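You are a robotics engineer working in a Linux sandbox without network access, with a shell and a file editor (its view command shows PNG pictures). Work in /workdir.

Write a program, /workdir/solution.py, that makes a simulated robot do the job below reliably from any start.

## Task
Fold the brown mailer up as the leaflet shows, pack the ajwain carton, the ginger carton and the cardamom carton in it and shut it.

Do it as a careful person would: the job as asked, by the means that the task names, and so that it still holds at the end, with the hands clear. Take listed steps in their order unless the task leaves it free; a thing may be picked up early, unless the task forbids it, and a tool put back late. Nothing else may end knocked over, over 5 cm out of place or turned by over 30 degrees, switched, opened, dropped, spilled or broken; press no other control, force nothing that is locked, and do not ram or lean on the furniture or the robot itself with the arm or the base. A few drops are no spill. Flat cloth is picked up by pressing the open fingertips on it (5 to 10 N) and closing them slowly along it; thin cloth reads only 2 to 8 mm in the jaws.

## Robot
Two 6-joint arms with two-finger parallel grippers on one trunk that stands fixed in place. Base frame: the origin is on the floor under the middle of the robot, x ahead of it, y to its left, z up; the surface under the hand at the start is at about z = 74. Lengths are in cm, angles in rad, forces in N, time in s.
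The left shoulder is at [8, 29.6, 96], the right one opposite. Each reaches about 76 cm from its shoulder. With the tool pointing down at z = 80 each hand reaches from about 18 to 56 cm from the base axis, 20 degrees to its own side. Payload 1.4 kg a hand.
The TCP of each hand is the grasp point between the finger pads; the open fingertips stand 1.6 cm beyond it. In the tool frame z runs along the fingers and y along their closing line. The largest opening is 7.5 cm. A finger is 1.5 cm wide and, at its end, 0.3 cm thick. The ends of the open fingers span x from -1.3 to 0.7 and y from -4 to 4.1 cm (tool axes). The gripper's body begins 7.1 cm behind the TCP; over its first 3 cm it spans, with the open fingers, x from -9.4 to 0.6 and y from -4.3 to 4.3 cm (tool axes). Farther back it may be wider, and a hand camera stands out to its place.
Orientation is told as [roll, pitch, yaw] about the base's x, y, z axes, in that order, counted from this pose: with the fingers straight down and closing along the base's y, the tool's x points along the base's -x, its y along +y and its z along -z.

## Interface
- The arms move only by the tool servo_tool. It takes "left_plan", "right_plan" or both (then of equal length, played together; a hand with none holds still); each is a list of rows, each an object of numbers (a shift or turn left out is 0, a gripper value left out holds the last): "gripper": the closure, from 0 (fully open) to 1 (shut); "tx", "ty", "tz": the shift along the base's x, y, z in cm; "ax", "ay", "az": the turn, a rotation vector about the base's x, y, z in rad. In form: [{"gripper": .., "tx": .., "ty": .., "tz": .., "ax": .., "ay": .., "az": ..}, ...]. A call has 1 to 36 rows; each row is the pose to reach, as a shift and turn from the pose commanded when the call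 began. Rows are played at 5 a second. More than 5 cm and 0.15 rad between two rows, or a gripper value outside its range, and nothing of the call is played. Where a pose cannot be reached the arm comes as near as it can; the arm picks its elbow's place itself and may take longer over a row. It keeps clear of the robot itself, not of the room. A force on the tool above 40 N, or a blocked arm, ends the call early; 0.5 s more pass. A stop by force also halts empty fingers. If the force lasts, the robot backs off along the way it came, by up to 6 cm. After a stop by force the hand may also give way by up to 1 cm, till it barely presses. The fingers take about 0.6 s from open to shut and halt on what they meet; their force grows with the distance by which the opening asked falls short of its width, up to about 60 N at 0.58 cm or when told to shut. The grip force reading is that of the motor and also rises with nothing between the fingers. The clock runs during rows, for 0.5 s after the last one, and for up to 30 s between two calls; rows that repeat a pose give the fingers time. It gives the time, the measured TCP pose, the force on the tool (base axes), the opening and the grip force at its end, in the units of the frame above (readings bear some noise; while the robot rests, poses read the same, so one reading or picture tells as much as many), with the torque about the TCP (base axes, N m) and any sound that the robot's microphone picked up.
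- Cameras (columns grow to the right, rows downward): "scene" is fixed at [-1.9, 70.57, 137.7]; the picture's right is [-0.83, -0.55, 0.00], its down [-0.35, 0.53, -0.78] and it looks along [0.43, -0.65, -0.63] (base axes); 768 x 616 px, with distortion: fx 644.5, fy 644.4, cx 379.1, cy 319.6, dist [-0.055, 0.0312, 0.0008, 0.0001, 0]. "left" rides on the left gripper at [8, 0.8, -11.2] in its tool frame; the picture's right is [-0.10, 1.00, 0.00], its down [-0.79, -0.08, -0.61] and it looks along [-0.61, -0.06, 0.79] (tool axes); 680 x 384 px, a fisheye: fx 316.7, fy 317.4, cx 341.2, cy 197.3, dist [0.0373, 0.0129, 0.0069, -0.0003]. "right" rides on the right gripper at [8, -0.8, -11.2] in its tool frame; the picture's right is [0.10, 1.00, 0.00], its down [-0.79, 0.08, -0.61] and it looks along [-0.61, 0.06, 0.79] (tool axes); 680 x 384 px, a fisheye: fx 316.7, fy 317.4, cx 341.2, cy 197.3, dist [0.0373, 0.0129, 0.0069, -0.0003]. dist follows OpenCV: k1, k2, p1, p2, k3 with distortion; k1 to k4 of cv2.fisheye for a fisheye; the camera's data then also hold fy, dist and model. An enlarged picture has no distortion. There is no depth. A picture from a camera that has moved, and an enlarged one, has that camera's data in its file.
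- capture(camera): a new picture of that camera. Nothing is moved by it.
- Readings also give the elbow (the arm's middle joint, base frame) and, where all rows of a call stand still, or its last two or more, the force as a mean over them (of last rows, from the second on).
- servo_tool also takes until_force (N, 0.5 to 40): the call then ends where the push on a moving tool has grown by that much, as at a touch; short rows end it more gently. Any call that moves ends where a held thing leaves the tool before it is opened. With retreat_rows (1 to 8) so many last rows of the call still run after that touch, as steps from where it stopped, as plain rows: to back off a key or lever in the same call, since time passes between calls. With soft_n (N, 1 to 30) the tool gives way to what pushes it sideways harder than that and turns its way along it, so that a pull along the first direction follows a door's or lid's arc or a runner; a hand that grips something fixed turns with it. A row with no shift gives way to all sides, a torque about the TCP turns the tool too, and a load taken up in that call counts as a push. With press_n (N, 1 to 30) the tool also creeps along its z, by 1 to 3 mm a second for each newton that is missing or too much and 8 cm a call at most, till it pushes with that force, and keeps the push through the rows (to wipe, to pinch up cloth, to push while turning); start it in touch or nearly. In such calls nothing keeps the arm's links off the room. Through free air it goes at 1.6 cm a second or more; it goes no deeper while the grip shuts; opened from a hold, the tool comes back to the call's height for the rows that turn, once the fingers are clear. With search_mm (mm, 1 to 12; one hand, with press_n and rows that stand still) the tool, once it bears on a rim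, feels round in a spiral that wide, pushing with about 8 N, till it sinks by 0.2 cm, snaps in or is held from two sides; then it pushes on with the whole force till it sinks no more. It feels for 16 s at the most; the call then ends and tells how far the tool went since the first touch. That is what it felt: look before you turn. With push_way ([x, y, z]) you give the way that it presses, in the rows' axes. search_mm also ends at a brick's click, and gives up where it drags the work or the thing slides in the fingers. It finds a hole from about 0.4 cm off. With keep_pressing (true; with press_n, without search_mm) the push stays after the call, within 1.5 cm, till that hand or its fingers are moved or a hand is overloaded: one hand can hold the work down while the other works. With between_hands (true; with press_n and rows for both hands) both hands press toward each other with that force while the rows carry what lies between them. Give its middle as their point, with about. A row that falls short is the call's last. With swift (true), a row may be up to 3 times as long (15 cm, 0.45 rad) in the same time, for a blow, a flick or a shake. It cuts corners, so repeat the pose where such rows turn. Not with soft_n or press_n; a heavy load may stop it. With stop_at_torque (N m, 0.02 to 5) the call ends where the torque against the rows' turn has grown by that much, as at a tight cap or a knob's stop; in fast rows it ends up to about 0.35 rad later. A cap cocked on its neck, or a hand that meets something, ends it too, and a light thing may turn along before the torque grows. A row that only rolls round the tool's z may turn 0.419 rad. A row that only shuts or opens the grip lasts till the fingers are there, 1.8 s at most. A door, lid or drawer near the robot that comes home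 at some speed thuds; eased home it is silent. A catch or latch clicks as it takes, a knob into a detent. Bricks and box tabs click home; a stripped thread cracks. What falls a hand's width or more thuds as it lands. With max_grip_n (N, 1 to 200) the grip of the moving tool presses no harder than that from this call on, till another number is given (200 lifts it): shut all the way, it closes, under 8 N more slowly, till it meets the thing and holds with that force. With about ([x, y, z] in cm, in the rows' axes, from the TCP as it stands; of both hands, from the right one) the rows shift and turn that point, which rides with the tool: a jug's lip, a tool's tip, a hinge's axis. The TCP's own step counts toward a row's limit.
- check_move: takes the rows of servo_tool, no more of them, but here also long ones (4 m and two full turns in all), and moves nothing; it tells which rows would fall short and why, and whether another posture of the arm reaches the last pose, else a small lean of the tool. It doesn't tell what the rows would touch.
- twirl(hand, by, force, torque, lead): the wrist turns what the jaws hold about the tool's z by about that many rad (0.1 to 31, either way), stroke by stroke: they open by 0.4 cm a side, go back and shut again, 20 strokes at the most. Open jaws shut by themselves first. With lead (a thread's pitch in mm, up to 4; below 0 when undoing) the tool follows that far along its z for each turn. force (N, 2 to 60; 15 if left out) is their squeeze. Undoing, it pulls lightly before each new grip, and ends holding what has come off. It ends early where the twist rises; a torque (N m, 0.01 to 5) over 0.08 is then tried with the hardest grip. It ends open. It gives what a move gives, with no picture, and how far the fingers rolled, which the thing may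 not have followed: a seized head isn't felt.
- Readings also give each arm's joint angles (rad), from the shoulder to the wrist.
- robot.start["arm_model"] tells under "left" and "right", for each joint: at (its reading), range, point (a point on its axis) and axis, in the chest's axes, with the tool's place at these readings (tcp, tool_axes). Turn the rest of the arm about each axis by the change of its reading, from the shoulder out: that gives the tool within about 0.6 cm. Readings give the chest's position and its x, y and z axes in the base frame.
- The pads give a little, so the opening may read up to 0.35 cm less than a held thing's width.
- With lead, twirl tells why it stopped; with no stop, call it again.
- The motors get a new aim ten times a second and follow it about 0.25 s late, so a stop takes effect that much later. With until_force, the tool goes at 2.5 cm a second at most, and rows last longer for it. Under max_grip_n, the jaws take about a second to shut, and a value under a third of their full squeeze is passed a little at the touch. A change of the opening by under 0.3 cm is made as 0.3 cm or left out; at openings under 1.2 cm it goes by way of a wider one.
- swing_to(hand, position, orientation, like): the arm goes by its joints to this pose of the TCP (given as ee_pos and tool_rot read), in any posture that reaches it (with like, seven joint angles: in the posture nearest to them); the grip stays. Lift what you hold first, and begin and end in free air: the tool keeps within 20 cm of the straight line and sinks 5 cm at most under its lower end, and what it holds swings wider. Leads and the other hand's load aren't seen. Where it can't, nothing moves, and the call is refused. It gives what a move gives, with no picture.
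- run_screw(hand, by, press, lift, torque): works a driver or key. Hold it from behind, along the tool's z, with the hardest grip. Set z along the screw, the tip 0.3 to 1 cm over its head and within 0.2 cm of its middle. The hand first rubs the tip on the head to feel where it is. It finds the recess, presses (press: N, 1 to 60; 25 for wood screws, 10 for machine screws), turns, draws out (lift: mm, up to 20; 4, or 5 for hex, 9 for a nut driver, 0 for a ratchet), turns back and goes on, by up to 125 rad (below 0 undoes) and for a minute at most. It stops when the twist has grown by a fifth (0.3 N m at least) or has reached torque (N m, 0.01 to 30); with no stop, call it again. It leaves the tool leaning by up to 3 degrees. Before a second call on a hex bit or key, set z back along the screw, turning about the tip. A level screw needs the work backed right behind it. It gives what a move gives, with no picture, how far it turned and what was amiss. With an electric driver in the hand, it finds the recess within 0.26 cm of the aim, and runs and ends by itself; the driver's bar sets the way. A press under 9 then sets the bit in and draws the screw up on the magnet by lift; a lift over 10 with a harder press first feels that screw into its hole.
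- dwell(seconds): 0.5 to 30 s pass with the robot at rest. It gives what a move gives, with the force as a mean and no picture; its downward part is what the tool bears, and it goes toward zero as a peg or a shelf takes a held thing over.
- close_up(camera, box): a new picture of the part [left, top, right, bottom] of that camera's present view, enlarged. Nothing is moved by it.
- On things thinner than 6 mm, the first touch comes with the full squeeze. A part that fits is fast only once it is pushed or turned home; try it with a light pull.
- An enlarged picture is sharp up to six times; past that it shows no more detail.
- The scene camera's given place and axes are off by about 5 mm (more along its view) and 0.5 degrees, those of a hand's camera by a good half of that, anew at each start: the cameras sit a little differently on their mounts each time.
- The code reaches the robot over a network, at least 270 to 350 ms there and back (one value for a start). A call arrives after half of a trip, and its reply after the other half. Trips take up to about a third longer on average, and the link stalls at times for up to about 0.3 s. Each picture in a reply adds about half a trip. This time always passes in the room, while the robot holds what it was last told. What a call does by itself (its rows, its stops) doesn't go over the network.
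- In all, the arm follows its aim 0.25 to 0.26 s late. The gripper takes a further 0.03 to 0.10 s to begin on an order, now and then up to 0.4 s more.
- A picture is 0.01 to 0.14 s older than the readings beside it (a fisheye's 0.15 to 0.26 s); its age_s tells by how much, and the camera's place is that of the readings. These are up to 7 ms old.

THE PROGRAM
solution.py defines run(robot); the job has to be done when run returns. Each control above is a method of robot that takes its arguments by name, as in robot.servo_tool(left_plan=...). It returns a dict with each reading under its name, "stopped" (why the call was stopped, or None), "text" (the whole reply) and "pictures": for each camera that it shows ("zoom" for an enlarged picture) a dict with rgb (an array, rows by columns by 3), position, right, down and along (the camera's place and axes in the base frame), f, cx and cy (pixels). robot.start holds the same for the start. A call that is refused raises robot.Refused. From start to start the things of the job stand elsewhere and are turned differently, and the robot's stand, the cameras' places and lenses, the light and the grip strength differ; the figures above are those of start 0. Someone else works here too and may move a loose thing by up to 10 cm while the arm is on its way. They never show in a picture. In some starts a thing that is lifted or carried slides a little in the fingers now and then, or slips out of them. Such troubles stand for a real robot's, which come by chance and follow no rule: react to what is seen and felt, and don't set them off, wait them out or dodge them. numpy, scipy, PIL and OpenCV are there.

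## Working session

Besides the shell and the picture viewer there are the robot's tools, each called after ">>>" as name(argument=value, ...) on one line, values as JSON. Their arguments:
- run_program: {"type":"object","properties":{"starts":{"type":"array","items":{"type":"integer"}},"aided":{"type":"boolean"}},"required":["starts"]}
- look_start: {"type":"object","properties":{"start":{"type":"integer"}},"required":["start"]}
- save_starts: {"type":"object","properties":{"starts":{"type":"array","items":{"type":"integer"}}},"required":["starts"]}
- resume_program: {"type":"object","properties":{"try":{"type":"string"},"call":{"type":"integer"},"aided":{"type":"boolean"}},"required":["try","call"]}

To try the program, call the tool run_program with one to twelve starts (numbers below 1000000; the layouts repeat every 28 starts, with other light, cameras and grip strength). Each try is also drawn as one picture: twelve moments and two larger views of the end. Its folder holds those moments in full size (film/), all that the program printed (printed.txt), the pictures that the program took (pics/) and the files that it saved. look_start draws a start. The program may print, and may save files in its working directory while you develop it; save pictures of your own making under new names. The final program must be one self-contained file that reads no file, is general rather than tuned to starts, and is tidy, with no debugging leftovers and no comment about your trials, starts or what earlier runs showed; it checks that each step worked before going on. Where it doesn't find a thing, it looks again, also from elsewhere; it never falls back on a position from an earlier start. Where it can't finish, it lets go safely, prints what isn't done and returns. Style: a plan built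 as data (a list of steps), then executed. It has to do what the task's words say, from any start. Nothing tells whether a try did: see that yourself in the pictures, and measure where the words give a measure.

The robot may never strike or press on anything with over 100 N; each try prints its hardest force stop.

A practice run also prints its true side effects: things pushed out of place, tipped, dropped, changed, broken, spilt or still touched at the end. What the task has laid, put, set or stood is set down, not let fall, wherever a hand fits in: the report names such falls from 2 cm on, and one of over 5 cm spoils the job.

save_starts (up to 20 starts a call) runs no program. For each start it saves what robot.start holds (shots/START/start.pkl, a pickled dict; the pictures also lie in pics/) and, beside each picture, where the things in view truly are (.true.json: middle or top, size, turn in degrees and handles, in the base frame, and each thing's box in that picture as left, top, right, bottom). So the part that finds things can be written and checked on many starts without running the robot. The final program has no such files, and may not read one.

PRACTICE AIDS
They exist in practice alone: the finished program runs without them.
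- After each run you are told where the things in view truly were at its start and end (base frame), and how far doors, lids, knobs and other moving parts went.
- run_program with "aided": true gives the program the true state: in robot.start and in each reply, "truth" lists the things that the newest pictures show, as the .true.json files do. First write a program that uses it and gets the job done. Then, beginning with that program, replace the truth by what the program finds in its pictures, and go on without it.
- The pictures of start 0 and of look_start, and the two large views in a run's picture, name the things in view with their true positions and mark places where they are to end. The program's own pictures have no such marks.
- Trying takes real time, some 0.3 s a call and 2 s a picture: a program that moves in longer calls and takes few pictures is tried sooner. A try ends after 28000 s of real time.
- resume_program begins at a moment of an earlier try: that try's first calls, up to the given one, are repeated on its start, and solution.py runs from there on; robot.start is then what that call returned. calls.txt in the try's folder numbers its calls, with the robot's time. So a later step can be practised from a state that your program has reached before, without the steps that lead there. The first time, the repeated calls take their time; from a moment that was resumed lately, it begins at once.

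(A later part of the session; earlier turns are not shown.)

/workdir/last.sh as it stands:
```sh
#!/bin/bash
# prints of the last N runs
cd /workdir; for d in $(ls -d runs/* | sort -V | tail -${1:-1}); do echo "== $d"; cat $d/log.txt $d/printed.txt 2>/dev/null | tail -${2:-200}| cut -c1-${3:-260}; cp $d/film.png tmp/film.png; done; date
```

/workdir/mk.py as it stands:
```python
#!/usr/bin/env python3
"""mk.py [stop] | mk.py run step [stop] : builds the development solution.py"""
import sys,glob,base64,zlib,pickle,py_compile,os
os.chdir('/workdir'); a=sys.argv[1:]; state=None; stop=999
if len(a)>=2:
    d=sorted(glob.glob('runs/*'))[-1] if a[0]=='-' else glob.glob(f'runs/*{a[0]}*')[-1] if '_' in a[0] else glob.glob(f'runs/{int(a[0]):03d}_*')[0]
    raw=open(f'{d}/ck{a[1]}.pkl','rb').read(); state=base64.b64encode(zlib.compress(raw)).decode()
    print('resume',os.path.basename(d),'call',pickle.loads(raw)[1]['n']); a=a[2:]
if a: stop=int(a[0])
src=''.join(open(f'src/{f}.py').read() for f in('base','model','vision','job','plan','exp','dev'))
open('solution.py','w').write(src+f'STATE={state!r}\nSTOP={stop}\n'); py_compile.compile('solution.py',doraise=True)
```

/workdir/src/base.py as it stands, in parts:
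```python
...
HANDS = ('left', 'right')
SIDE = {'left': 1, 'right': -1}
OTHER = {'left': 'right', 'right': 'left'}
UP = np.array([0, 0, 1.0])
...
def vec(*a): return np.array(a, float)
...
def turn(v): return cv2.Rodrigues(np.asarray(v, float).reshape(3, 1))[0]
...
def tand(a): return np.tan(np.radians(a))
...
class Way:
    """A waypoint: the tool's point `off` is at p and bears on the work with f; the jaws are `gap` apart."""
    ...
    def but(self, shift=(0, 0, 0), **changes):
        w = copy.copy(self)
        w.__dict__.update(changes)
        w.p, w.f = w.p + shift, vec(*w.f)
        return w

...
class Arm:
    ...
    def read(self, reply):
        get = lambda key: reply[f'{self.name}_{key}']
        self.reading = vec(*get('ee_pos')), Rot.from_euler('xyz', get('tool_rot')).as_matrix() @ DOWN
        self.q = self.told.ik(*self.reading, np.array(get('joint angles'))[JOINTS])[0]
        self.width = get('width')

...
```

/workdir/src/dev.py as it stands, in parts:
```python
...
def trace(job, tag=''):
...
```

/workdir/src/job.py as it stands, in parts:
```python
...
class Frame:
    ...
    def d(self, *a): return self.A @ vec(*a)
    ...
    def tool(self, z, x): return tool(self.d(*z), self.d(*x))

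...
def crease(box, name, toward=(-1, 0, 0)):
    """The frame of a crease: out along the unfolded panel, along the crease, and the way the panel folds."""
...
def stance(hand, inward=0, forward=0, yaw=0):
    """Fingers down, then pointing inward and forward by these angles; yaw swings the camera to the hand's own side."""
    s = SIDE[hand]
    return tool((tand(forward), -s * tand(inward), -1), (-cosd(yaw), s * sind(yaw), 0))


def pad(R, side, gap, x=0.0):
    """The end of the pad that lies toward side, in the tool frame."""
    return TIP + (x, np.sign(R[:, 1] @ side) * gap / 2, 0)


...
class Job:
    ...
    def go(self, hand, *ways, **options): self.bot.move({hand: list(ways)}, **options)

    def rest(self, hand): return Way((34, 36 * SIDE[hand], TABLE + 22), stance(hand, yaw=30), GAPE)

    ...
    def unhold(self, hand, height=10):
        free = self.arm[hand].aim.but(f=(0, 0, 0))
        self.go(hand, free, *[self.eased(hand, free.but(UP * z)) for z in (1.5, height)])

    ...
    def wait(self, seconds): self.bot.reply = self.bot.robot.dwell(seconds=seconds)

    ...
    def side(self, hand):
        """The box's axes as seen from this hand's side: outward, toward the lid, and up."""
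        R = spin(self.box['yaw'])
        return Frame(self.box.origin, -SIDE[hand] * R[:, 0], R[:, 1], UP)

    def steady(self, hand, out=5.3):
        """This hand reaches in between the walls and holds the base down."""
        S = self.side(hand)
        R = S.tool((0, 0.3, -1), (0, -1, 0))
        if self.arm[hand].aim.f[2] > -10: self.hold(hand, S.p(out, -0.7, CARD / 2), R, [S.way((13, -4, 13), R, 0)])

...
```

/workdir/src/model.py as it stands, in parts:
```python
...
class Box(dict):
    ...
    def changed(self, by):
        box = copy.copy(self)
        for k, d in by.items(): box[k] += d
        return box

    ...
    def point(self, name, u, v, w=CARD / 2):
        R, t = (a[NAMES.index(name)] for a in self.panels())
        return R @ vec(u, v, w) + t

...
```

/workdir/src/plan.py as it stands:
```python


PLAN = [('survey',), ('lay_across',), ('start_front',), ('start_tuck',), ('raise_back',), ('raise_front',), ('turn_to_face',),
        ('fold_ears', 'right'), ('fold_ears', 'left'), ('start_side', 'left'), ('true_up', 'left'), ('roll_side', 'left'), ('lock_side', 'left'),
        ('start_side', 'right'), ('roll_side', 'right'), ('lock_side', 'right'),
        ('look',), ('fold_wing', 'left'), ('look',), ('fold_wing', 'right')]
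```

```bash
cd /workdir && python3 - <<'E'
s=open('src/job.py').read()
s+='''
    def fold_tuck(self, hand):
        """The jaws take the tuck flap from the side and turn it on its crease."""
        S = self.side(hand)
        F = crease(self.box, 'tuck', S.d(1, 0, 0))

        def way(angle, gap, u=6.0):
            Q = turn(vec(0, -np.radians(angle), 0))
            return F.way(Q @ (4.2, u, 0), F.tool(Q @ (-0.5, -1, 0), Q @ (1, 0, 0)), gap)
        first = self.box['tuck']
        self.steady(OTHER[hand])
        self.go(hand, S.way((16, -4, 18), S.tool((-0.5, 0, -1), (0, -1, 0)), 5), way(first, 5, 12))
        self.go(hand, way(first, 5), step=2)
        self.go(hand, way(first, 0), hold=4, max_grip_n=20)
        trace(self, f'pinched {self.arm[hand].width}')
        self.go(hand, *[way(a, 0) for a in np.linspace(first, 115, 14)], hold=10)
        trace(self, 'folded')
        self.go(hand, *[way(a, 0) for a in np.linspace(115, 65, 7)])
        self.go(hand, way(65, 3), hold=2, max_grip_n=200)
        self.go(hand, way(65, 3, 13), step=2)

    def close_lid(self, hand):
        """One finger bends the tuck flap down, the other comes behind the lid, and they lead the flap in."""
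        S = self.side(hand)
        for h in HANDS:
            if self.arm[h].aim.f[2] < -10: self.unhold(h, 12)
        self.go(OTHER[hand], self.side(OTHER[hand]).way((14, -5, 17), stance(OTHER[hand], 20)), self.rest(OTHER[hand]))

        def way(lid, tuck, gap, pitch, off=0.0):
            box = self.box.changed(dict(lid=lid - self.box['lid'], tuck=tuck - self.box['tuck']))
            R = S.tool((-0.2, tand(pitch), -1), (1, 0, 0))
            return Way(box.point('tuck', -SIDE[hand], 23.91 + 3.4, -off), R, gap, off=pad(R, S.d(0, -1, 0), gap))
        lid, tuck = self.box['lid'], self.box['tuck']
        self.go(hand, S.way((12, -4, 24), stance(hand, 10, 15, 60), 0), way(lid, tuck, 0, 20, 3))
        for w in ((lid, tuck, 0, 20), (lid + 3, 90, 2, 12), (0, 105, 6.5, 5), (12, 112, 5.5, 0), (25, 116, 4.2, 0), (35, 119, 3.7, 3),
                  (45, 119, 3.7, 12), (55, 119, 3.7, 22), (65, 119, 3.7, 30)):
            self.go(hand, way(*w), step=1, hold=1); trace(self, self.arm[hand].width)
        self.go(hand, way(65, 100, 6, 25), hold=3); trace(self, 'opened')
        self.go(hand, way(65, 100, 6, 25).but(UP * 7)); trace(self, 'left')
        top = lambda z, f=0: S.way((0, -3, z), stance(hand, 0, 10, 30), 0, (0, 0, -f))
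        self.go(hand, top(17), top(13))
        self.go(hand, top(7.6), top(7.6, 5), step=1, hold=3); trace(self, 'pressed')
        self.wait(8)
        self.go(hand, top(7.6), top(15))
        self.wait(5)
'''
open('src/job.py','w').write(s)
s=open('src/plan.py').read()
s=s.replace("('look',), ('fold_wing', 'left'), ('look',), ('fold_wing', 'right')]","('look',), ('fold_tuck', 'right'), ('look',), ('fold_wing', 'right'), ('look',), ('fold_wing', 'left'), ('look',), ('close_lid', 'left')]")
open('src/plan.py','w').write(s)
E
./mk.py 75 16
```

```text
resume 075_start23 call 190
```

>>> resume_program(try="075_start23", call=190, aided=true)

```text
start 23: the program ran to its end; ended at 483 s after 4 calls; force stops 0; side effects: mailer is still touched; mailer flap is still touched; picture: runs/078_start23/film.png
truly, at the start (base frame, cm): brown mailer middle [43.7, -6.1, 74.1], turned -81.0 degrees; ajwain carton middle [53.4, 18.2, 74.8], turned 136.0 degrees; brown mailer inside top [44.1, -6.0, 74.3], turned -81.0 degrees; ginger carton middle [44.7, 37.7, 74.8], turned 56.0 degrees; cardamom carton middle [42.5, -41.9, 74.8], turned -119.0 degrees; brown mailer left front ear middle [32.7, 4.3, 74.1], turned to -0.0 degrees (shut 90.0, open 0.0); brown mailer left inner wall middle [40.3, 15.1, 74.1], turned to 0.0 degrees (shut 90.0, open 0.0); brown mailer left wall top middle [40.9, 11.2, 74.1], turned to 0.0 degrees (shut 90.0, open 0.0); brown mailer left outer wall middle [41.6, 7.3, 74.1], turned to -0.0 degrees (shut 90.0, open 0.0); brown mailer front wall middle [34.6, -7.6, 74.1], turned to 0.0 degrees (shut 90.0, open 0.0); brown mailer right front ear middle [36.6, -19.4, 74.1], turned to -0.0 degrees (shut 90.0, open 0.0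); brown mailer right outer wall middle [45.9, -19.4, 74.1], turned to -0.0 degrees (shut 90.0, open 0.0); brown mailer left back ear middle [50.8, 7.3, 74.1], turned to 0.0 degrees (shut 90.0, open 0.0); brown mailer right wall top middle [46.6, -23.3, 74.1], turned to 0.0 degrees (shut 90.0, open 0.0); brown mailer right inner wall middle [47.2, -27.2, 74.1], turned to 0.0 degrees (shut 90.0, open 0.0); brown mailer back wall middle [52.9, -4.6, 74.1], turned to -0.0 degrees (shut 90.0, open 0.0)
truly, at the end (base frame, cm): brown mailer middle [40.5, 0.6, 74.1], turned -90.0 degrees; ajwain carton middle [48.8, 29.3, 74.8], turned 79.0 degrees; brown mailer inside top [40.9, 0.6, 74.3], turned -90.0 degrees; ginger carton middle [45.0, 37.1, 74.8], turned 57.0 degrees; cardamom carton middle [42.5, -41.9, 74.8], turned -119.0 degrees; brown mailer left inner wall middle [40.5, 9.8, 77.9], turned to 90.2 degrees (shut 90.0, open 0.0); brown mailer left front ear middle [37.3, 10.1, 77.7], turned to 89.5 degrees (shut 90.0, open 0.0); brown mailer left outer wall middle [40.4, 10.5, 77.8], turned to 89.6 degrees (shut 90.0, open 0.0); brown mailer front wall middle [34.8, 0.6, 77.8], turned to 89.3 degrees (shut 90.0, open 0.0); brown mailer left wall top middle [40.4, 10.2, 81.5], turned to 89.2 degrees (shut 90.0, open 0.0); brown mailer tuck flap middle [49.8, 0.7, 95.2], turned to 12.5 degrees (shut 90.0, open 0.0); brown mailer back wall middle [46.2, 0.7, 77.8], turned to 89.3 degrees (shut 90.0, open 0.0); brown mailer right lid wing middle [48.0, -10.7, 86.6], turned to -1.2 degrees (shut 90.0, open 0.0); brown mailer lid middle [47.9, 0.7, 86.7], turned to -16.4 degrees (shut 90.0, open 0.0); brown mailer right inner wall middle [40.6, -8.5, 77.9], turned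 to 89.7 degrees (shut 90.0, open 0.0); brown mailer right front ear middle [37.4, -8.9, 77.7], turned to 89.5 degrees (shut 90.0, open 0.0)
truly, parts that move: brown mailer left front ear turns from 90 (shut) to 0 (open) degrees: -0 at the start, -0 to 89.5 on the way, 89.5 at the end; brown mailer left inner wall turns from 90 (shut) to 0 (open) degrees: 0 at the start, 0 to 90.2 on the way, 90.2 at the end; brown mailer left wall top turns from 90 (shut) to 0 (open) degrees: 0 at the start, 0 to 89.3 on the way, 89.2 at the end; brown mailer left outer wall turns from 90 (shut) to 0 (open) degrees: -0 at the start, -0 to 89.6 on the way, 89.6 at the end; brown mailer front wall turns from 90 (shut) to 0 (open) degrees: 0 at the start, 0 to 89.3 on the way, 89.3 at the end; brown mailer right front ear turns from 90 (shut) to 0 (open) degrees: -0 at the start, -0 to 89.5 on the way, 89.5 at the end; brown mailer right outer wall turns from 90 (shut) to 0 (open) degrees: -0 at the start, -0 to 89.6 on the way, 89.6 at the end; brown mailer left back ear turns from 90 (shut) to 0 (open) degrees: 0 at the start, 0 to 0 on the way, 0 at the end
```

```bash
cd /workdir && ./last.sh 1 64 | grep -v "look\|end M0.0\|end$"
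```

```text
== runs/078_start23
[17] fold_tuck ['right'] call 190 t=474
  pinched 2.87 |r 6.2,9.2,21.3 e0.2,-0.2,-0.8 P3,-5,-0 w2.87
FAIL Trouble('the right hand cannot reach [45. -5. 91.]')
  fail
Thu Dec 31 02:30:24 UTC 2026
```

```bash
cd /workdir; ls; wc -l src/*.py; cat src/base.py
```

```text
__pycache__
exp
last.sh
mk.py
mk.sh
pics
runs
shots
solution.py
src
start0
tmp
  223 src/base.py
   89 src/dev.py
    1 src/exp.py
  466 src/job.py
   97 src/model.py
    6 src/plan.py
  144 src/vision.py
 1026 total
import copy
import re

import cv2
import numpy as np
from scipy.optimize import least_squares
from scipy.spatial.transform import Rotation as Rot

# ---- Small geometry (cm, N; angles in degrees where a name ends in d or the plan gives them) ----
HANDS = ('left', 'right')
SIDE = {'left': 1, 'right': -1}
OTHER = {'left': 'right', 'right': 'left'}
UP = np.array([0, 0, 1.0])
DOWN = np.diag([-1.0, 1.0, -1.0])
norm = np.linalg.norm


class Trouble(Exception):
    """A step did not work."""


def vec(*a): return np.array(a, float)
def unit(v): return np.asarray(v, float) / norm(v)
def turn(v): return cv2.Rodrigues(np.asarray(v, float).reshape(3, 1))[0]
def spin(deg): return turn(UP * np.radians(deg))
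def rotvec(R): return Rot.from_matrix(R).as_rotvec()
def sind(a): return np.sin(np.radians(a))
def cosd(a): return np.cos(np.radians(a))
def tand(a): return np.tan(np.radians(a))
def atand(y, x): return np.degrees(np.arctan2(y, x))
def wrap(a, period=360): return (a + period / 2) % period - period / 2


def tool(z, x):
    """The tool's axes: fingers along z, camera side toward x."""
    z = unit(z)
    x = unit(np.asarray(x, float) - z * (z @ x))
    return np.column_stack([x, np.cross(z, x), z])


# ---- The arms ----
JOINTS = [0, 1, 3, 4, 5, 6]
STIFF = vec(80, 80, 80, 12, 11, 11) * 100        # N cm / rad
RUB = vec(3, 9, 7, 5, 5, 4) / 1000               # lag of each joint from friction, rad
SAG = vec(0, 3, -3, 0, 0, 0) / 1000
FLEX = 0.08                                      # give of the links, as a share of the motors' give
TIP = vec(-0.2, 0, 1.6)                          # end of the shut fingers in the tool frame
GAPE = 7.5


class Chain:
    def __init__(self, model, chest):
        self.zero = np.array(model['at'])[JOINTS]
        self.limits = np.array(model['range'])[JOINTS]
        self.points = np.array(model['point'])[JOINTS] + chest
        self.axes = np.array([unit(model['axis'][j]) for j in JOINTS])
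        self.tcp = np.array(model['tcp']) + chest
        self.R = Rot.from_matrix(np.array(model['tool_axes']).T).as_matrix()

    def adjusted(self, x):
        """This arm with joint offsets x[:6], and its foot shifted by x[6:9] and turned by x[9:12]."""
        c, B, foot = copy.copy(self), turn(x[9:12]), self.points[0]
        c.zero, c.axes, c.R = self.zero - x[:6], self.axes @ B.T, B @ self.R
        c.points, c.tcp = ((p - foot) @ B.T + foot + x[6:9] for p in (self.points, self.tcp))
        return c

    def links(self, q):
        R, t, points, axes = np.eye(3), np.zeros(3), [], []
        for p, a, d in zip(self.points, self.axes, q - self.zero):
            points.append(R @ p + t)
            axes.append(R @ a)
            Q = turn(a * d)
            R, t = R @ Q, t + R @ (p - Q @ p)
        return R @ self.tcp + t, R @ self.R, np.array(points), np.array(axes)

    def fk(self, q): return self.links(q)[:2]

    def jac(self, q, off=np.zeros(3)):
        p, R, points, axes = self.links(q)
        return p, R, np.vstack([np.cross(axes, p + R @ off - points).T, axes.T])

    def ik(self, p, R, q, rounds=40):
        weight = vec(1, 1, 1, 20, 20, 20)
        for _ in range(rounds):
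            a, B, J = self.jac(q)
            e, J = np.r_[p - a, rotvec(R @ B.T)] * weight, J * weight[:, None]
            if e @ e < 1e-4: break
            dq = np.linalg.solve(J.T @ J + np.eye(6), J.T @ e)
            q = np.clip(q + dq * min(1, 0.4 / (np.abs(dq).max() + 1e-9)), *self.limits.T)
        return q, norm(e)


class Way:
    """A waypoint: the tool's point `off` is at p and bears on the work with f; the jaws are `gap` apart."""
    def __init__(self, p, R, gap=None, f=(0, 0, 0), off=TIP):
        self.p, self.R, self.gap, self.f, self.off = vec(*p), R, gap, vec(*f), vec(*off)

    @property
    def tcp(self): return self.p - self.R @ self.off

    def but(self, shift=(0, 0, 0), **changes):
        w = copy.copy(self)
        w.__dict__.update(changes)
        w.p, w.f = w.p + shift, vec(*w.f)
        return w

    def toward(self, o, t):
        p = self.tcp + self.R @ o.off
        return Way(p + (o.p - p) * t, turn(rotvec(o.R @ self.R.T) * t) @ self.R,
                   self.gap + (o.gap - self.gap) * t, self.f + (o.f - self.f) * t, o.off)


class Arm:
    """One arm: `told` is the kinematics that the robot reads and takes, `true` the calibrated one."""
    def __init__(self, name, start):
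        self.name, self.side = name, SIDE[name]
        self.told = self.true = Chain(start['arm_model'][name], vec(*start['chest position']))
        self.mount = np.zeros(6)
        self.read(start)
        self.rebase(self.width)

    def read(self, reply):
        get = lambda key: reply[f'{self.name}_{key}']
        self.reading = vec(*get('ee_pos')), Rot.from_euler('xyz', get('tool_rot')).as_matrix() @ DOWN
        self.q = self.told.ik(*self.reading, np.array(get('joint angles'))[JOINTS])[0]
        self.width = get('width')

    def rebase(self, gap):
        """Takes the measured pose as the commanded one."""
        self.sent, self.goal, self.loaded, self.lag = self.reading, self.q, self.q, np.zeros(6)
        p, R = self.true.fk(self.q)
        self.aim = Way(p + R @ TIP, R, gap)

    def pose(self): return self.true.fk(self.q - FLEX * (self.loaded - self.q))

    def tip(self):
        p, R = self.pose()
        return p + R @ self.aim.off

    def push(self):
        """The force of the tool on the work, from the give of the joints."""
        J, w = self.true.jac(self.q, self.aim.off)[2][:3], 1 / (STIFF * RUB)
        return np.linalg.lstsq(J.T * w[:, None], STIFF * (self.loaded - self.q) * w, rcond=None)[0]

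    def reaches(self, w, margin=0.05):
        seed = vec(np.arctan2(w.p[1] - 30 * self.side, w.p[0] - 6), 0.5, 1.4, 1.0, 1.57, 0)
        seed[4] = self.told.limits[4].mean()
        q, miss = self.true.ik(w.tcp, w.R, np.clip(seed, *self.true.limits.T), 60)
        return miss < 0.05 and np.abs(q - self.true.limits.T).min() > margin

    def rows(self, ways):
        """For each waypoint the joints' aim: led by their give under the load, and by their friction."""
        goal, before, lag, out = self.goal, self.q, self.lag, []
        for w in ways:
            goal, miss = self.true.ik(w.tcp, w.R, goal)
            if miss > 1.0: raise Trouble(f'the {self.name} hand cannot reach {np.round(w.p)}')
            give = self.true.jac(goal, w.off)[2][:3].T @ w.f / STIFF
            lag = np.clip(lag + 2 * (goal + FLEX * give - before), -RUB, RUB)
            before, loaded = goal + FLEX * give, goal + (1 + FLEX) * give
            out.append((self.told.fk(np.clip(loaded + lag + SAG, *self.told.limits.T)), w, goal, loaded, lag))
        return out


class Bot:
    def __init__(self, robot):
        self.robot, self.reply, self.clicks = robot, robot.start, 0
        self.arm = {h: Arm(h, robot.start) for h in HANDS}

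    def move(self, paths, step=4.0, hold=0, carrying=False, **options):
        """Plays waypoints, {hand: [Way, ...]}, of both hands in step with each other."""
        now, ways = {h: self.arm[h].aim for h in paths}, {h: [] for h in paths}
        for i in range(max(map(len, paths.values()))):
            nxt = {h: p[min(i, len(p) - 1)] for h, p in paths.items()}
            nxt = {h: w.but(gap=now[h].gap) if w.gap is None else w for h, w in nxt.items()}
            n = max(max(norm(w.tcp - now[h].tcp) / step + norm(w.f - now[h].f) / 4,
                        norm(rotvec(w.R @ now[h].R.T)) / 0.12, 1) for h, w in nxt.items())
            n = int(np.ceil(n - 1e-6))
            for h in paths: ways[h] += [now[h].toward(nxt[h], (j + 1) / n) for j in range(n)]
            now = nxt
        rows = {h: self.arm[h].rows(w) for h, w in ways.items()}
        rows = {h: r + r[-1:] * hold for h, r in rows.items()}
        done, total = 0, max(map(len, rows.values()))
        while done < total:
            stop = self.play({h: r[done:done + 36] for h, r in rows.items()}, options)
            if not stop:
                done += 36
                continue
            log('STOP', stop[:150])
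            pressing = {h: [a.aim] for h, a in self.arm.items() if h not in paths and a.aim.f.any()}
            for arm in self.arm.values(): arm.rebase(arm.aim.gap)
            if pressing: self.move(pressing)
            if carrying or 'left the tool' not in stop: raise Trouble(f'a move ended early: {stop}')
            done = min(done + int(re.search(r'row (\d+)', stop)[1]), total - 1)
            return self.move({h: [row[1] for row in r[done:]] for h, r in rows.items()}, step, **options)

    def play(self, rows, options):
        """One call of the servo; returns why it ended early, if it did."""
        plans = {}
        for h, part in rows.items():
            p0, R0 = self.arm[h].sent
            plans[h + '_plan'] = [
                dict(zip(('tx', 'ty', 'tz', 'ax', 'ay', 'az', 'gripper'),
                         map(float, (*(p - p0), *rotvec(R @ R0.T), np.clip(1 - w.gap / GAPE, 0, 1)))))
                for (p, R), w, *_ in part]
        try:
            self.reply = self.robot.servo_tool(**plans, **options)
        except self.robot.Refused as why:
            raise Trouble(f'a move was refused: {why}')
        self.clicks += self.reply['text'].count('click')
        for arm in self.arm.values(): arm.read(self.reply)
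        for h, part in rows.items():
            arm = self.arm[h]
            arm.sent, arm.aim, arm.goal, arm.loaded, arm.lag = part[-1]
        if not self.reply['stopped']:
            short = [f'{k}: {v}' for k, v in self.reply.items() if 'out of reach' in k]
            if short:
                for h in rows: self.arm[h].rebase(self.arm[h].aim.gap)
                raise Trouble(f'a move fell short: {short}')
        return self.reply['stopped']

    def photo(self, camera):
        picture = self.robot.capture(camera=camera)['pictures'][camera]
        return View(picture, self.arm.get(camera))
```

```bash
cd /workdir; cat src/model.py src/vision.py
```

```text
# ---- The mailer: panels in the flat blank (u along the box, v toward the lid, cm) ----
TABLE, CARD = 74.0, 0.3
def both(half): return half + [(-u, v) for u, v in half[::-1]]
def blank():
    """name: (parent, a point of the crease, the way from the crease into the panel, outline)"""
    P = {'base': (None, None, None, both([(9.84, -5.65), (9.84, 5.65)])),
         'front': ('base', (0, -5.65), (0, -1), both([(0, -11.9), (.7, -12.2), (1, -12.9), (9.49, -12.9), (9.49, -5.65)])),
         'back': ('base', (0, 5.65), (0, 1), both([(9.49, 5.65), (9.49, 12.96)])),
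         'lid': ('back', (0, 12.96), (0, 1), both([(8.72, 12.96), (8.72, 23.91)])),
         'tuck': ('lid', (0, 23.91), (0, 1), both([(8.4, 23.91), (8.4, 28.5), (8.1, 29.5), (7.4, 30.2), (6.4, 30.5)]))}
    ear = [(9.49, 5.95), (14.45, 5.95), (14.8, 6.3), (14.8, 11.15), (12.3, 12.55), (9.49, 12.75)]
    for s, side in ((-1, 'left'), (1, 'right')):
        for name, parent, at, outline in (
                ('front ear', 'front', 9.49, [(u, -v) for u, v in ear]),
                ('back ear', 'back', 9.49, ear),
                ('outer', 'base', 9.84, [(9.84, -5.75), (17.14, -5.75), (17.14, 5.75), (9.84, 5.75)]),
                ('top', side + ' outer', 17.14, [(17.14, -5.3), (17.82, -5.3), (17.82, 5.3), (17.14, 5.3)]),
                ('inner', side + ' top', 17.82, [(17.82, -5.3), (24.85, -5.1), (24.85, 5.1), (17.82, 5.3)]),
                ('wing', 'lid', 8.72, [(8.72, 13.15), (10.5, 13.5), (12.2, 14.4), (13.8, 15.85), (15.2, 17.85), (15.2, 20.9), (8.72, 23.2)])):
            P[side + ' ' + name] = (parent, (s * at, 0), (s, 0), [(s * u, v) for u, v in outline])
    return P
PANELS = blank()

def fold(angles):
    """Each panel's turn and shift from the flat blank, for crease angles in degrees."""
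    T = {}
    for name, (parent, at, way, _) in PANELS.items():
        if parent is None:
            T[name] = np.eye(3), np.zeros(3)
            continue
        Q, c = turn(vec(way[1], -way[0], 0) * np.radians(angles.get(name, 0))), vec(*at, CARD / 2)
        R, t = T[parent]
        T[name] = R @ Q, t + R @ (c - Q @ c)
    return T

def inside(poly, pts):
    poly = np.asarray(poly); a, b = poly[:, None], np.roll(poly, -1, 0)[:, None]
    x, y = pts[:, 0], pts[:, 1]
    cut = (a[..., 1] > y) != (b[..., 1] > y)
    at = a[..., 0] + (y - a[..., 1]) * (b[..., 0] - a[..., 0]) / (b[..., 1] - a[..., 1] + 1e-12)
    return (cut & (x < at)).sum(0) % 2 == 1

def rim(poly, gap):
    """Points along an outline, and the outward normals there."""
    poly = np.asarray(poly, float); nxt = np.roll(poly, -1, 0)
    way = np.sign(np.sum(poly[:, 0] * nxt[:, 1] - poly[:, 1] * nxt[:, 0]))
    P, N = [], []
    for a, b in zip(poly, nxt):
        if norm(b - a) < 1e-6: continue
        n, d = max(1, round(norm(b - a) / gap)), unit(b - a)
        P += [a + (b - a) * (i + .5) / n for i in range(n)]; N += [(way * d[1], -way * d[0])] * n
    return np.array(P), np.array(N)


NAMES = list(PANELS)


class RIM:
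    """Points along the outlines of all panels."""
    parts = [rim(outline, 0.7) for *_, outline in PANELS.values()]
    panel = np.concatenate([[i] * len(p) for i, (p, _) in enumerate(parts)])
    point, normal = (np.pad(np.vstack(a), ((0, 0), (0, 1))) for a in zip(*parts))


class Box(dict):
    """The mailer's state: x, y and yaw of its base, and each crease's angle."""
    def __init__(self, x=0, y=0, yaw=0):
        super().__init__(dict.fromkeys(NAMES[1:], 0.0), x=x, y=y, yaw=yaw)

    def changed(self, by):
        box = copy.copy(self)
        for k, d in by.items(): box[k] += d
        return box

    @property
    def origin(self): return vec(self['x'], self['y'], TABLE)

    def panels(self):
        R = spin(self['yaw'])
        turns, shifts = map(np.array, zip(*fold(self).values()))
        return R @ turns, shifts @ R.T + self.origin

    def point(self, name, u, v, w=CARD / 2):
        R, t = (a[NAMES.index(name)] for a in self.panels())
        return R @ vec(u, v, w) + t

    def depth(self, eye, P, but=None):
        """How far each ray from the eye through P goes till it meets a panel."""
        rays = (P - eye) / norm(P - eye, axis=1)[:, None]
        out = np.full(len(P), np.inf)
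        for i, (R, t) in enumerate(zip(*self.panels())):
            e, d = (eye - t) @ R, rays @ R
            far = (CARD / 2 - e[2]) / (d[:, 2] + 1e-12)
            hit = (far > 0) & inside(PANELS[NAMES[i]][3], e[:2] + d[:, :2] * far[:, None])
            out = np.where(hit & (but != i), np.minimum(out, far), out)
        return out


# ---- Seeing ----
class View:
    """A picture with its camera's pose: `at` is its place, the rows of `axes` are right, down and along."""
    def __init__(self, picture, arm=None):
        self.lens = {k: picture.get(k) for k in ('f', 'fy', 'cx', 'cy', 'dist', 'model')}
        self.rgb = np.asarray(picture['rgb'])
        self.at, self.axes = vec(*picture['position']), np.array([picture[k] for k in ('right', 'down', 'along')], float)
        if arm:
            p, R = arm.reading
            self.hand, self.q, self.seat = arm.name, arm.q, ((self.at - p) @ R, self.axes @ R)
            self.at, self.axes = self.placed(arm.pose(), arm.mount)

    def placed(self, pose, mount):
        p, R = pose
        return p + R @ (self.seat[0] + mount[:3]), self.seat[1] @ (R @ turn(mount[3:])).T

    def moved(self, x):
        v = copy.copy(self)
        v.at, v.axes = self.at + x[:3], self.axes @ turn(x[3:]).T
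        return v

    def pixel(self, P):
        x, y, z = np.moveaxis((P - self.at) @ self.axes.T, -1, 0)
        c = self.lens
        if c['model'] == 'fisheye':
            r = np.hypot(x, y) + 1e-9
            t = np.arctan2(r, z)
            g = t * np.polyval([*c['dist'][3::-1], 1], t * t) / r
        else:
            z = np.maximum(z, 0.8 * np.hypot(x, y) + 1e-9)
            g = np.polyval([c['dist'][1], c['dist'][0], 1], (x * x + y * y) / z ** 2) / z
        return np.stack([x * g * c['f'] + c['cx'], y * g * (c['fy'] or c['f']) + c['cy']], -1)

    def colour(self, pixels):
        xy = np.atleast_3d(pixels).astype('f4') if pixels.ndim == 3 else pixels[None].astype('f4')
        out = cv2.remap(self.rgb, xy[..., 0], xy[..., 1], cv2.INTER_LINEAR).astype('f4')
        return out.reshape(pixels.shape[:-1] + (3,))


def chroma(rgb):
    """Red over blue, and green over the two, in logarithms."""
    r, g, b = np.moveaxis(np.log(rgb + 4.0), -1, 0)
    return r - b, g - (r + b) / 2


def is_card(rgb):
    warm, green = chroma(rgb)
    return (warm > 0.27) & (warm < 1.0) & (green > -0.02) & (green < 0.2)


def is_table(rgb):
    warm, green = chroma(rgb)
    return (warm < -0.12) & (warm > -0.75) & (np.abs(green) < 0.12)


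CELL = 0.5
GRID = np.stack(np.meshgrid(np.arange(0, 105, CELL), np.arange(-72, 72, CELL), [TABLE], indexing='ij'), -1)[:, :, 0]


def spot_blank(views):
    """The best match of the flat blank's shape with the table as seen from above: a Box, and its score."""
    seen = 0
    for v in views:
        rgb = v.colour(v.pixel(GRID))
        seen = seen + (is_card(rgb) * 1.0 - is_table(rgb)).astype('f4')
    seen, best, half = np.clip(seen, -1, 1), (-np.inf, None), 72
    for yaw in range(0, 360, 4):
        shape = np.zeros((2 * half + 1,) * 2, 'u1')
        for *_, outline in PANELS.values():
            cv2.fillPoly(shape, [np.rint((np.array(outline) @ spin(yaw)[:2, :2].T)[:, ::-1] / CELL + half).astype('i4')], 1)
        kernel = 2.0 * shape - cv2.dilate(shape, np.ones((15, 15)))
        score = cv2.filter2D(seen, -1, kernel.astype('f4'), borderType=cv2.BORDER_CONSTANT)[:140] / np.abs(kernel).sum()
        i = np.unravel_index(score.argmax(), score.shape)
        if score[i] > best[0]: best = score[i], Box(*GRID[i][:2], wrap(yaw))
    return best[::-1]


class Outline:
    """The edges of the mailer that a view shows: points on its panels, and their normals in the picture."""
    def __init__(self, view, box):
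        T = box.panels()
        R, t = T[0][RIM.panel], T[1][RIM.panel]
        to_world = lambda local: np.einsum('nij,nj->ni', R, local) + t
        eye = np.einsum('nji,nj->ni', R, view.at - t) - RIM.point
        local = RIM.point + np.outer(((eye * RIM.normal).sum(1) > 0) != (eye[:, 2] > 0), UP * CARD)
        P = to_world(local)
        at = view.pixel(P)
        along = view.pixel(to_world(local + np.cross(UP, RIM.normal) * 0.1)) - at
        normal = along[:, ::-1] * (1, -1) / (norm(along, axis=1)[:, None] + 1e-9)
        middle = RIM.point + UP * CARD / 2 - RIM.normal * 0.15
        sign = np.sign(((at - view.pixel(to_world(middle))) * normal).sum(1))[:, None]
        out = np.cross(P - view.at, np.einsum('nij,nj->ni', R, np.cross(UP, RIM.normal)))
        out *= (np.sign((out * (P - to_world(middle))).sum(1)) / (norm(out, axis=1) + 1e-9))[:, None]
        gap = box.depth(view.at, P + out * 0.5) - norm(P - view.at, axis=1)
        shown = box.depth(view.at, P, RIM.panel) > norm(P - view.at, axis=1) - 0.1
        keep = shown & (gap > 2.0) & (at > 4).all(1) & (at < vec(*view.rgb.shape[1::-1]) - 5).all(1)
        self.view, self.panel, self.local = view, RIM.panel[keep], local[keep]
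        self.at, self.normal, self.free = at[keep], (normal * sign)[keep], np.isinf(gap[keep])

    def search(self, reach):
        """Looks along each normal for the step from card to table."""
        if not len(self.at):
            self.found, self.target = np.zeros(0, bool), self.at
            return
        t = np.arange(-reach - 3, reach + 3.01, 0.5)
        rgb = self.view.colour(self.at[:, None] + self.normal[:, None] * t[:, None])
        warm, t = rgb[..., 0] - rgb[..., 2], t[6:-6]
        step = np.maximum(warm[:, 5:-7] - warm[:, 7:-5], 0) * is_card(rgb[:, :-12]) * is_table(rgb[:, 12:])
        liked = step * np.exp(-(t / reach) ** 2) * self.free[:, None]
        step = step * (np.abs(t - t[liked.argmax(1), None]) <= 1.5) + 1e-9
        self.found = liked.max(1) > 2
        self.target = self.at + self.normal * ((step @ t) / step.sum(1))[:, None]

    def misses(self, T, shift):
        i = self.found
        P = np.einsum('nij,nj->ni', T[0][self.panel[i]], self.local[i]) + T[1][self.panel[i]]
        return ((self.view_0.moved(shift).pixel(P) - self.target[i]) * self.normal[i]).sum(1)


def fit(views, box, loose, play=(0.15, 0.005), reaches=(12, 8, 5, 3)):
    """Fits the box's values named in loose, {name: how far it may be off}, to the edges in the views.
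    Each camera may give by play (cm, rad). Returns the box, the cameras' shifts, the edges and the solution."""
    names, n = list(loose), len(loose)
    scale = np.r_[list(loose.values()), np.tile(np.repeat(play, 3), len(views))]
    x = np.zeros(len(scale))
    split = lambda x: (box.changed(dict(zip(names, x[:n] * scale[:n]))), (x * scale)[n:].reshape(-1, 6))
    for reach in reaches:
        now, shifts = split(x)
        edges = [Outline(v.moved(s), now) for v, s in zip(views, shifts)]
        for e, v in zip(edges, views):
            e.view_0 = v
            e.search(reach)

        def misses(x):
            now, shifts = split(x)
            T = now.panels()
            m = np.concatenate([e.misses(T, s) for e, s in zip(edges, shifts)])
            soft = 0.3 + reach / 6
            return np.r_[np.sign(m) * np.sqrt(np.log1p((m / soft) ** 2)), x]
        solution = least_squares(misses, x, max_nfev=8, diff_step=None)
        x = solution.x
    return *split(x), edges, solution
```

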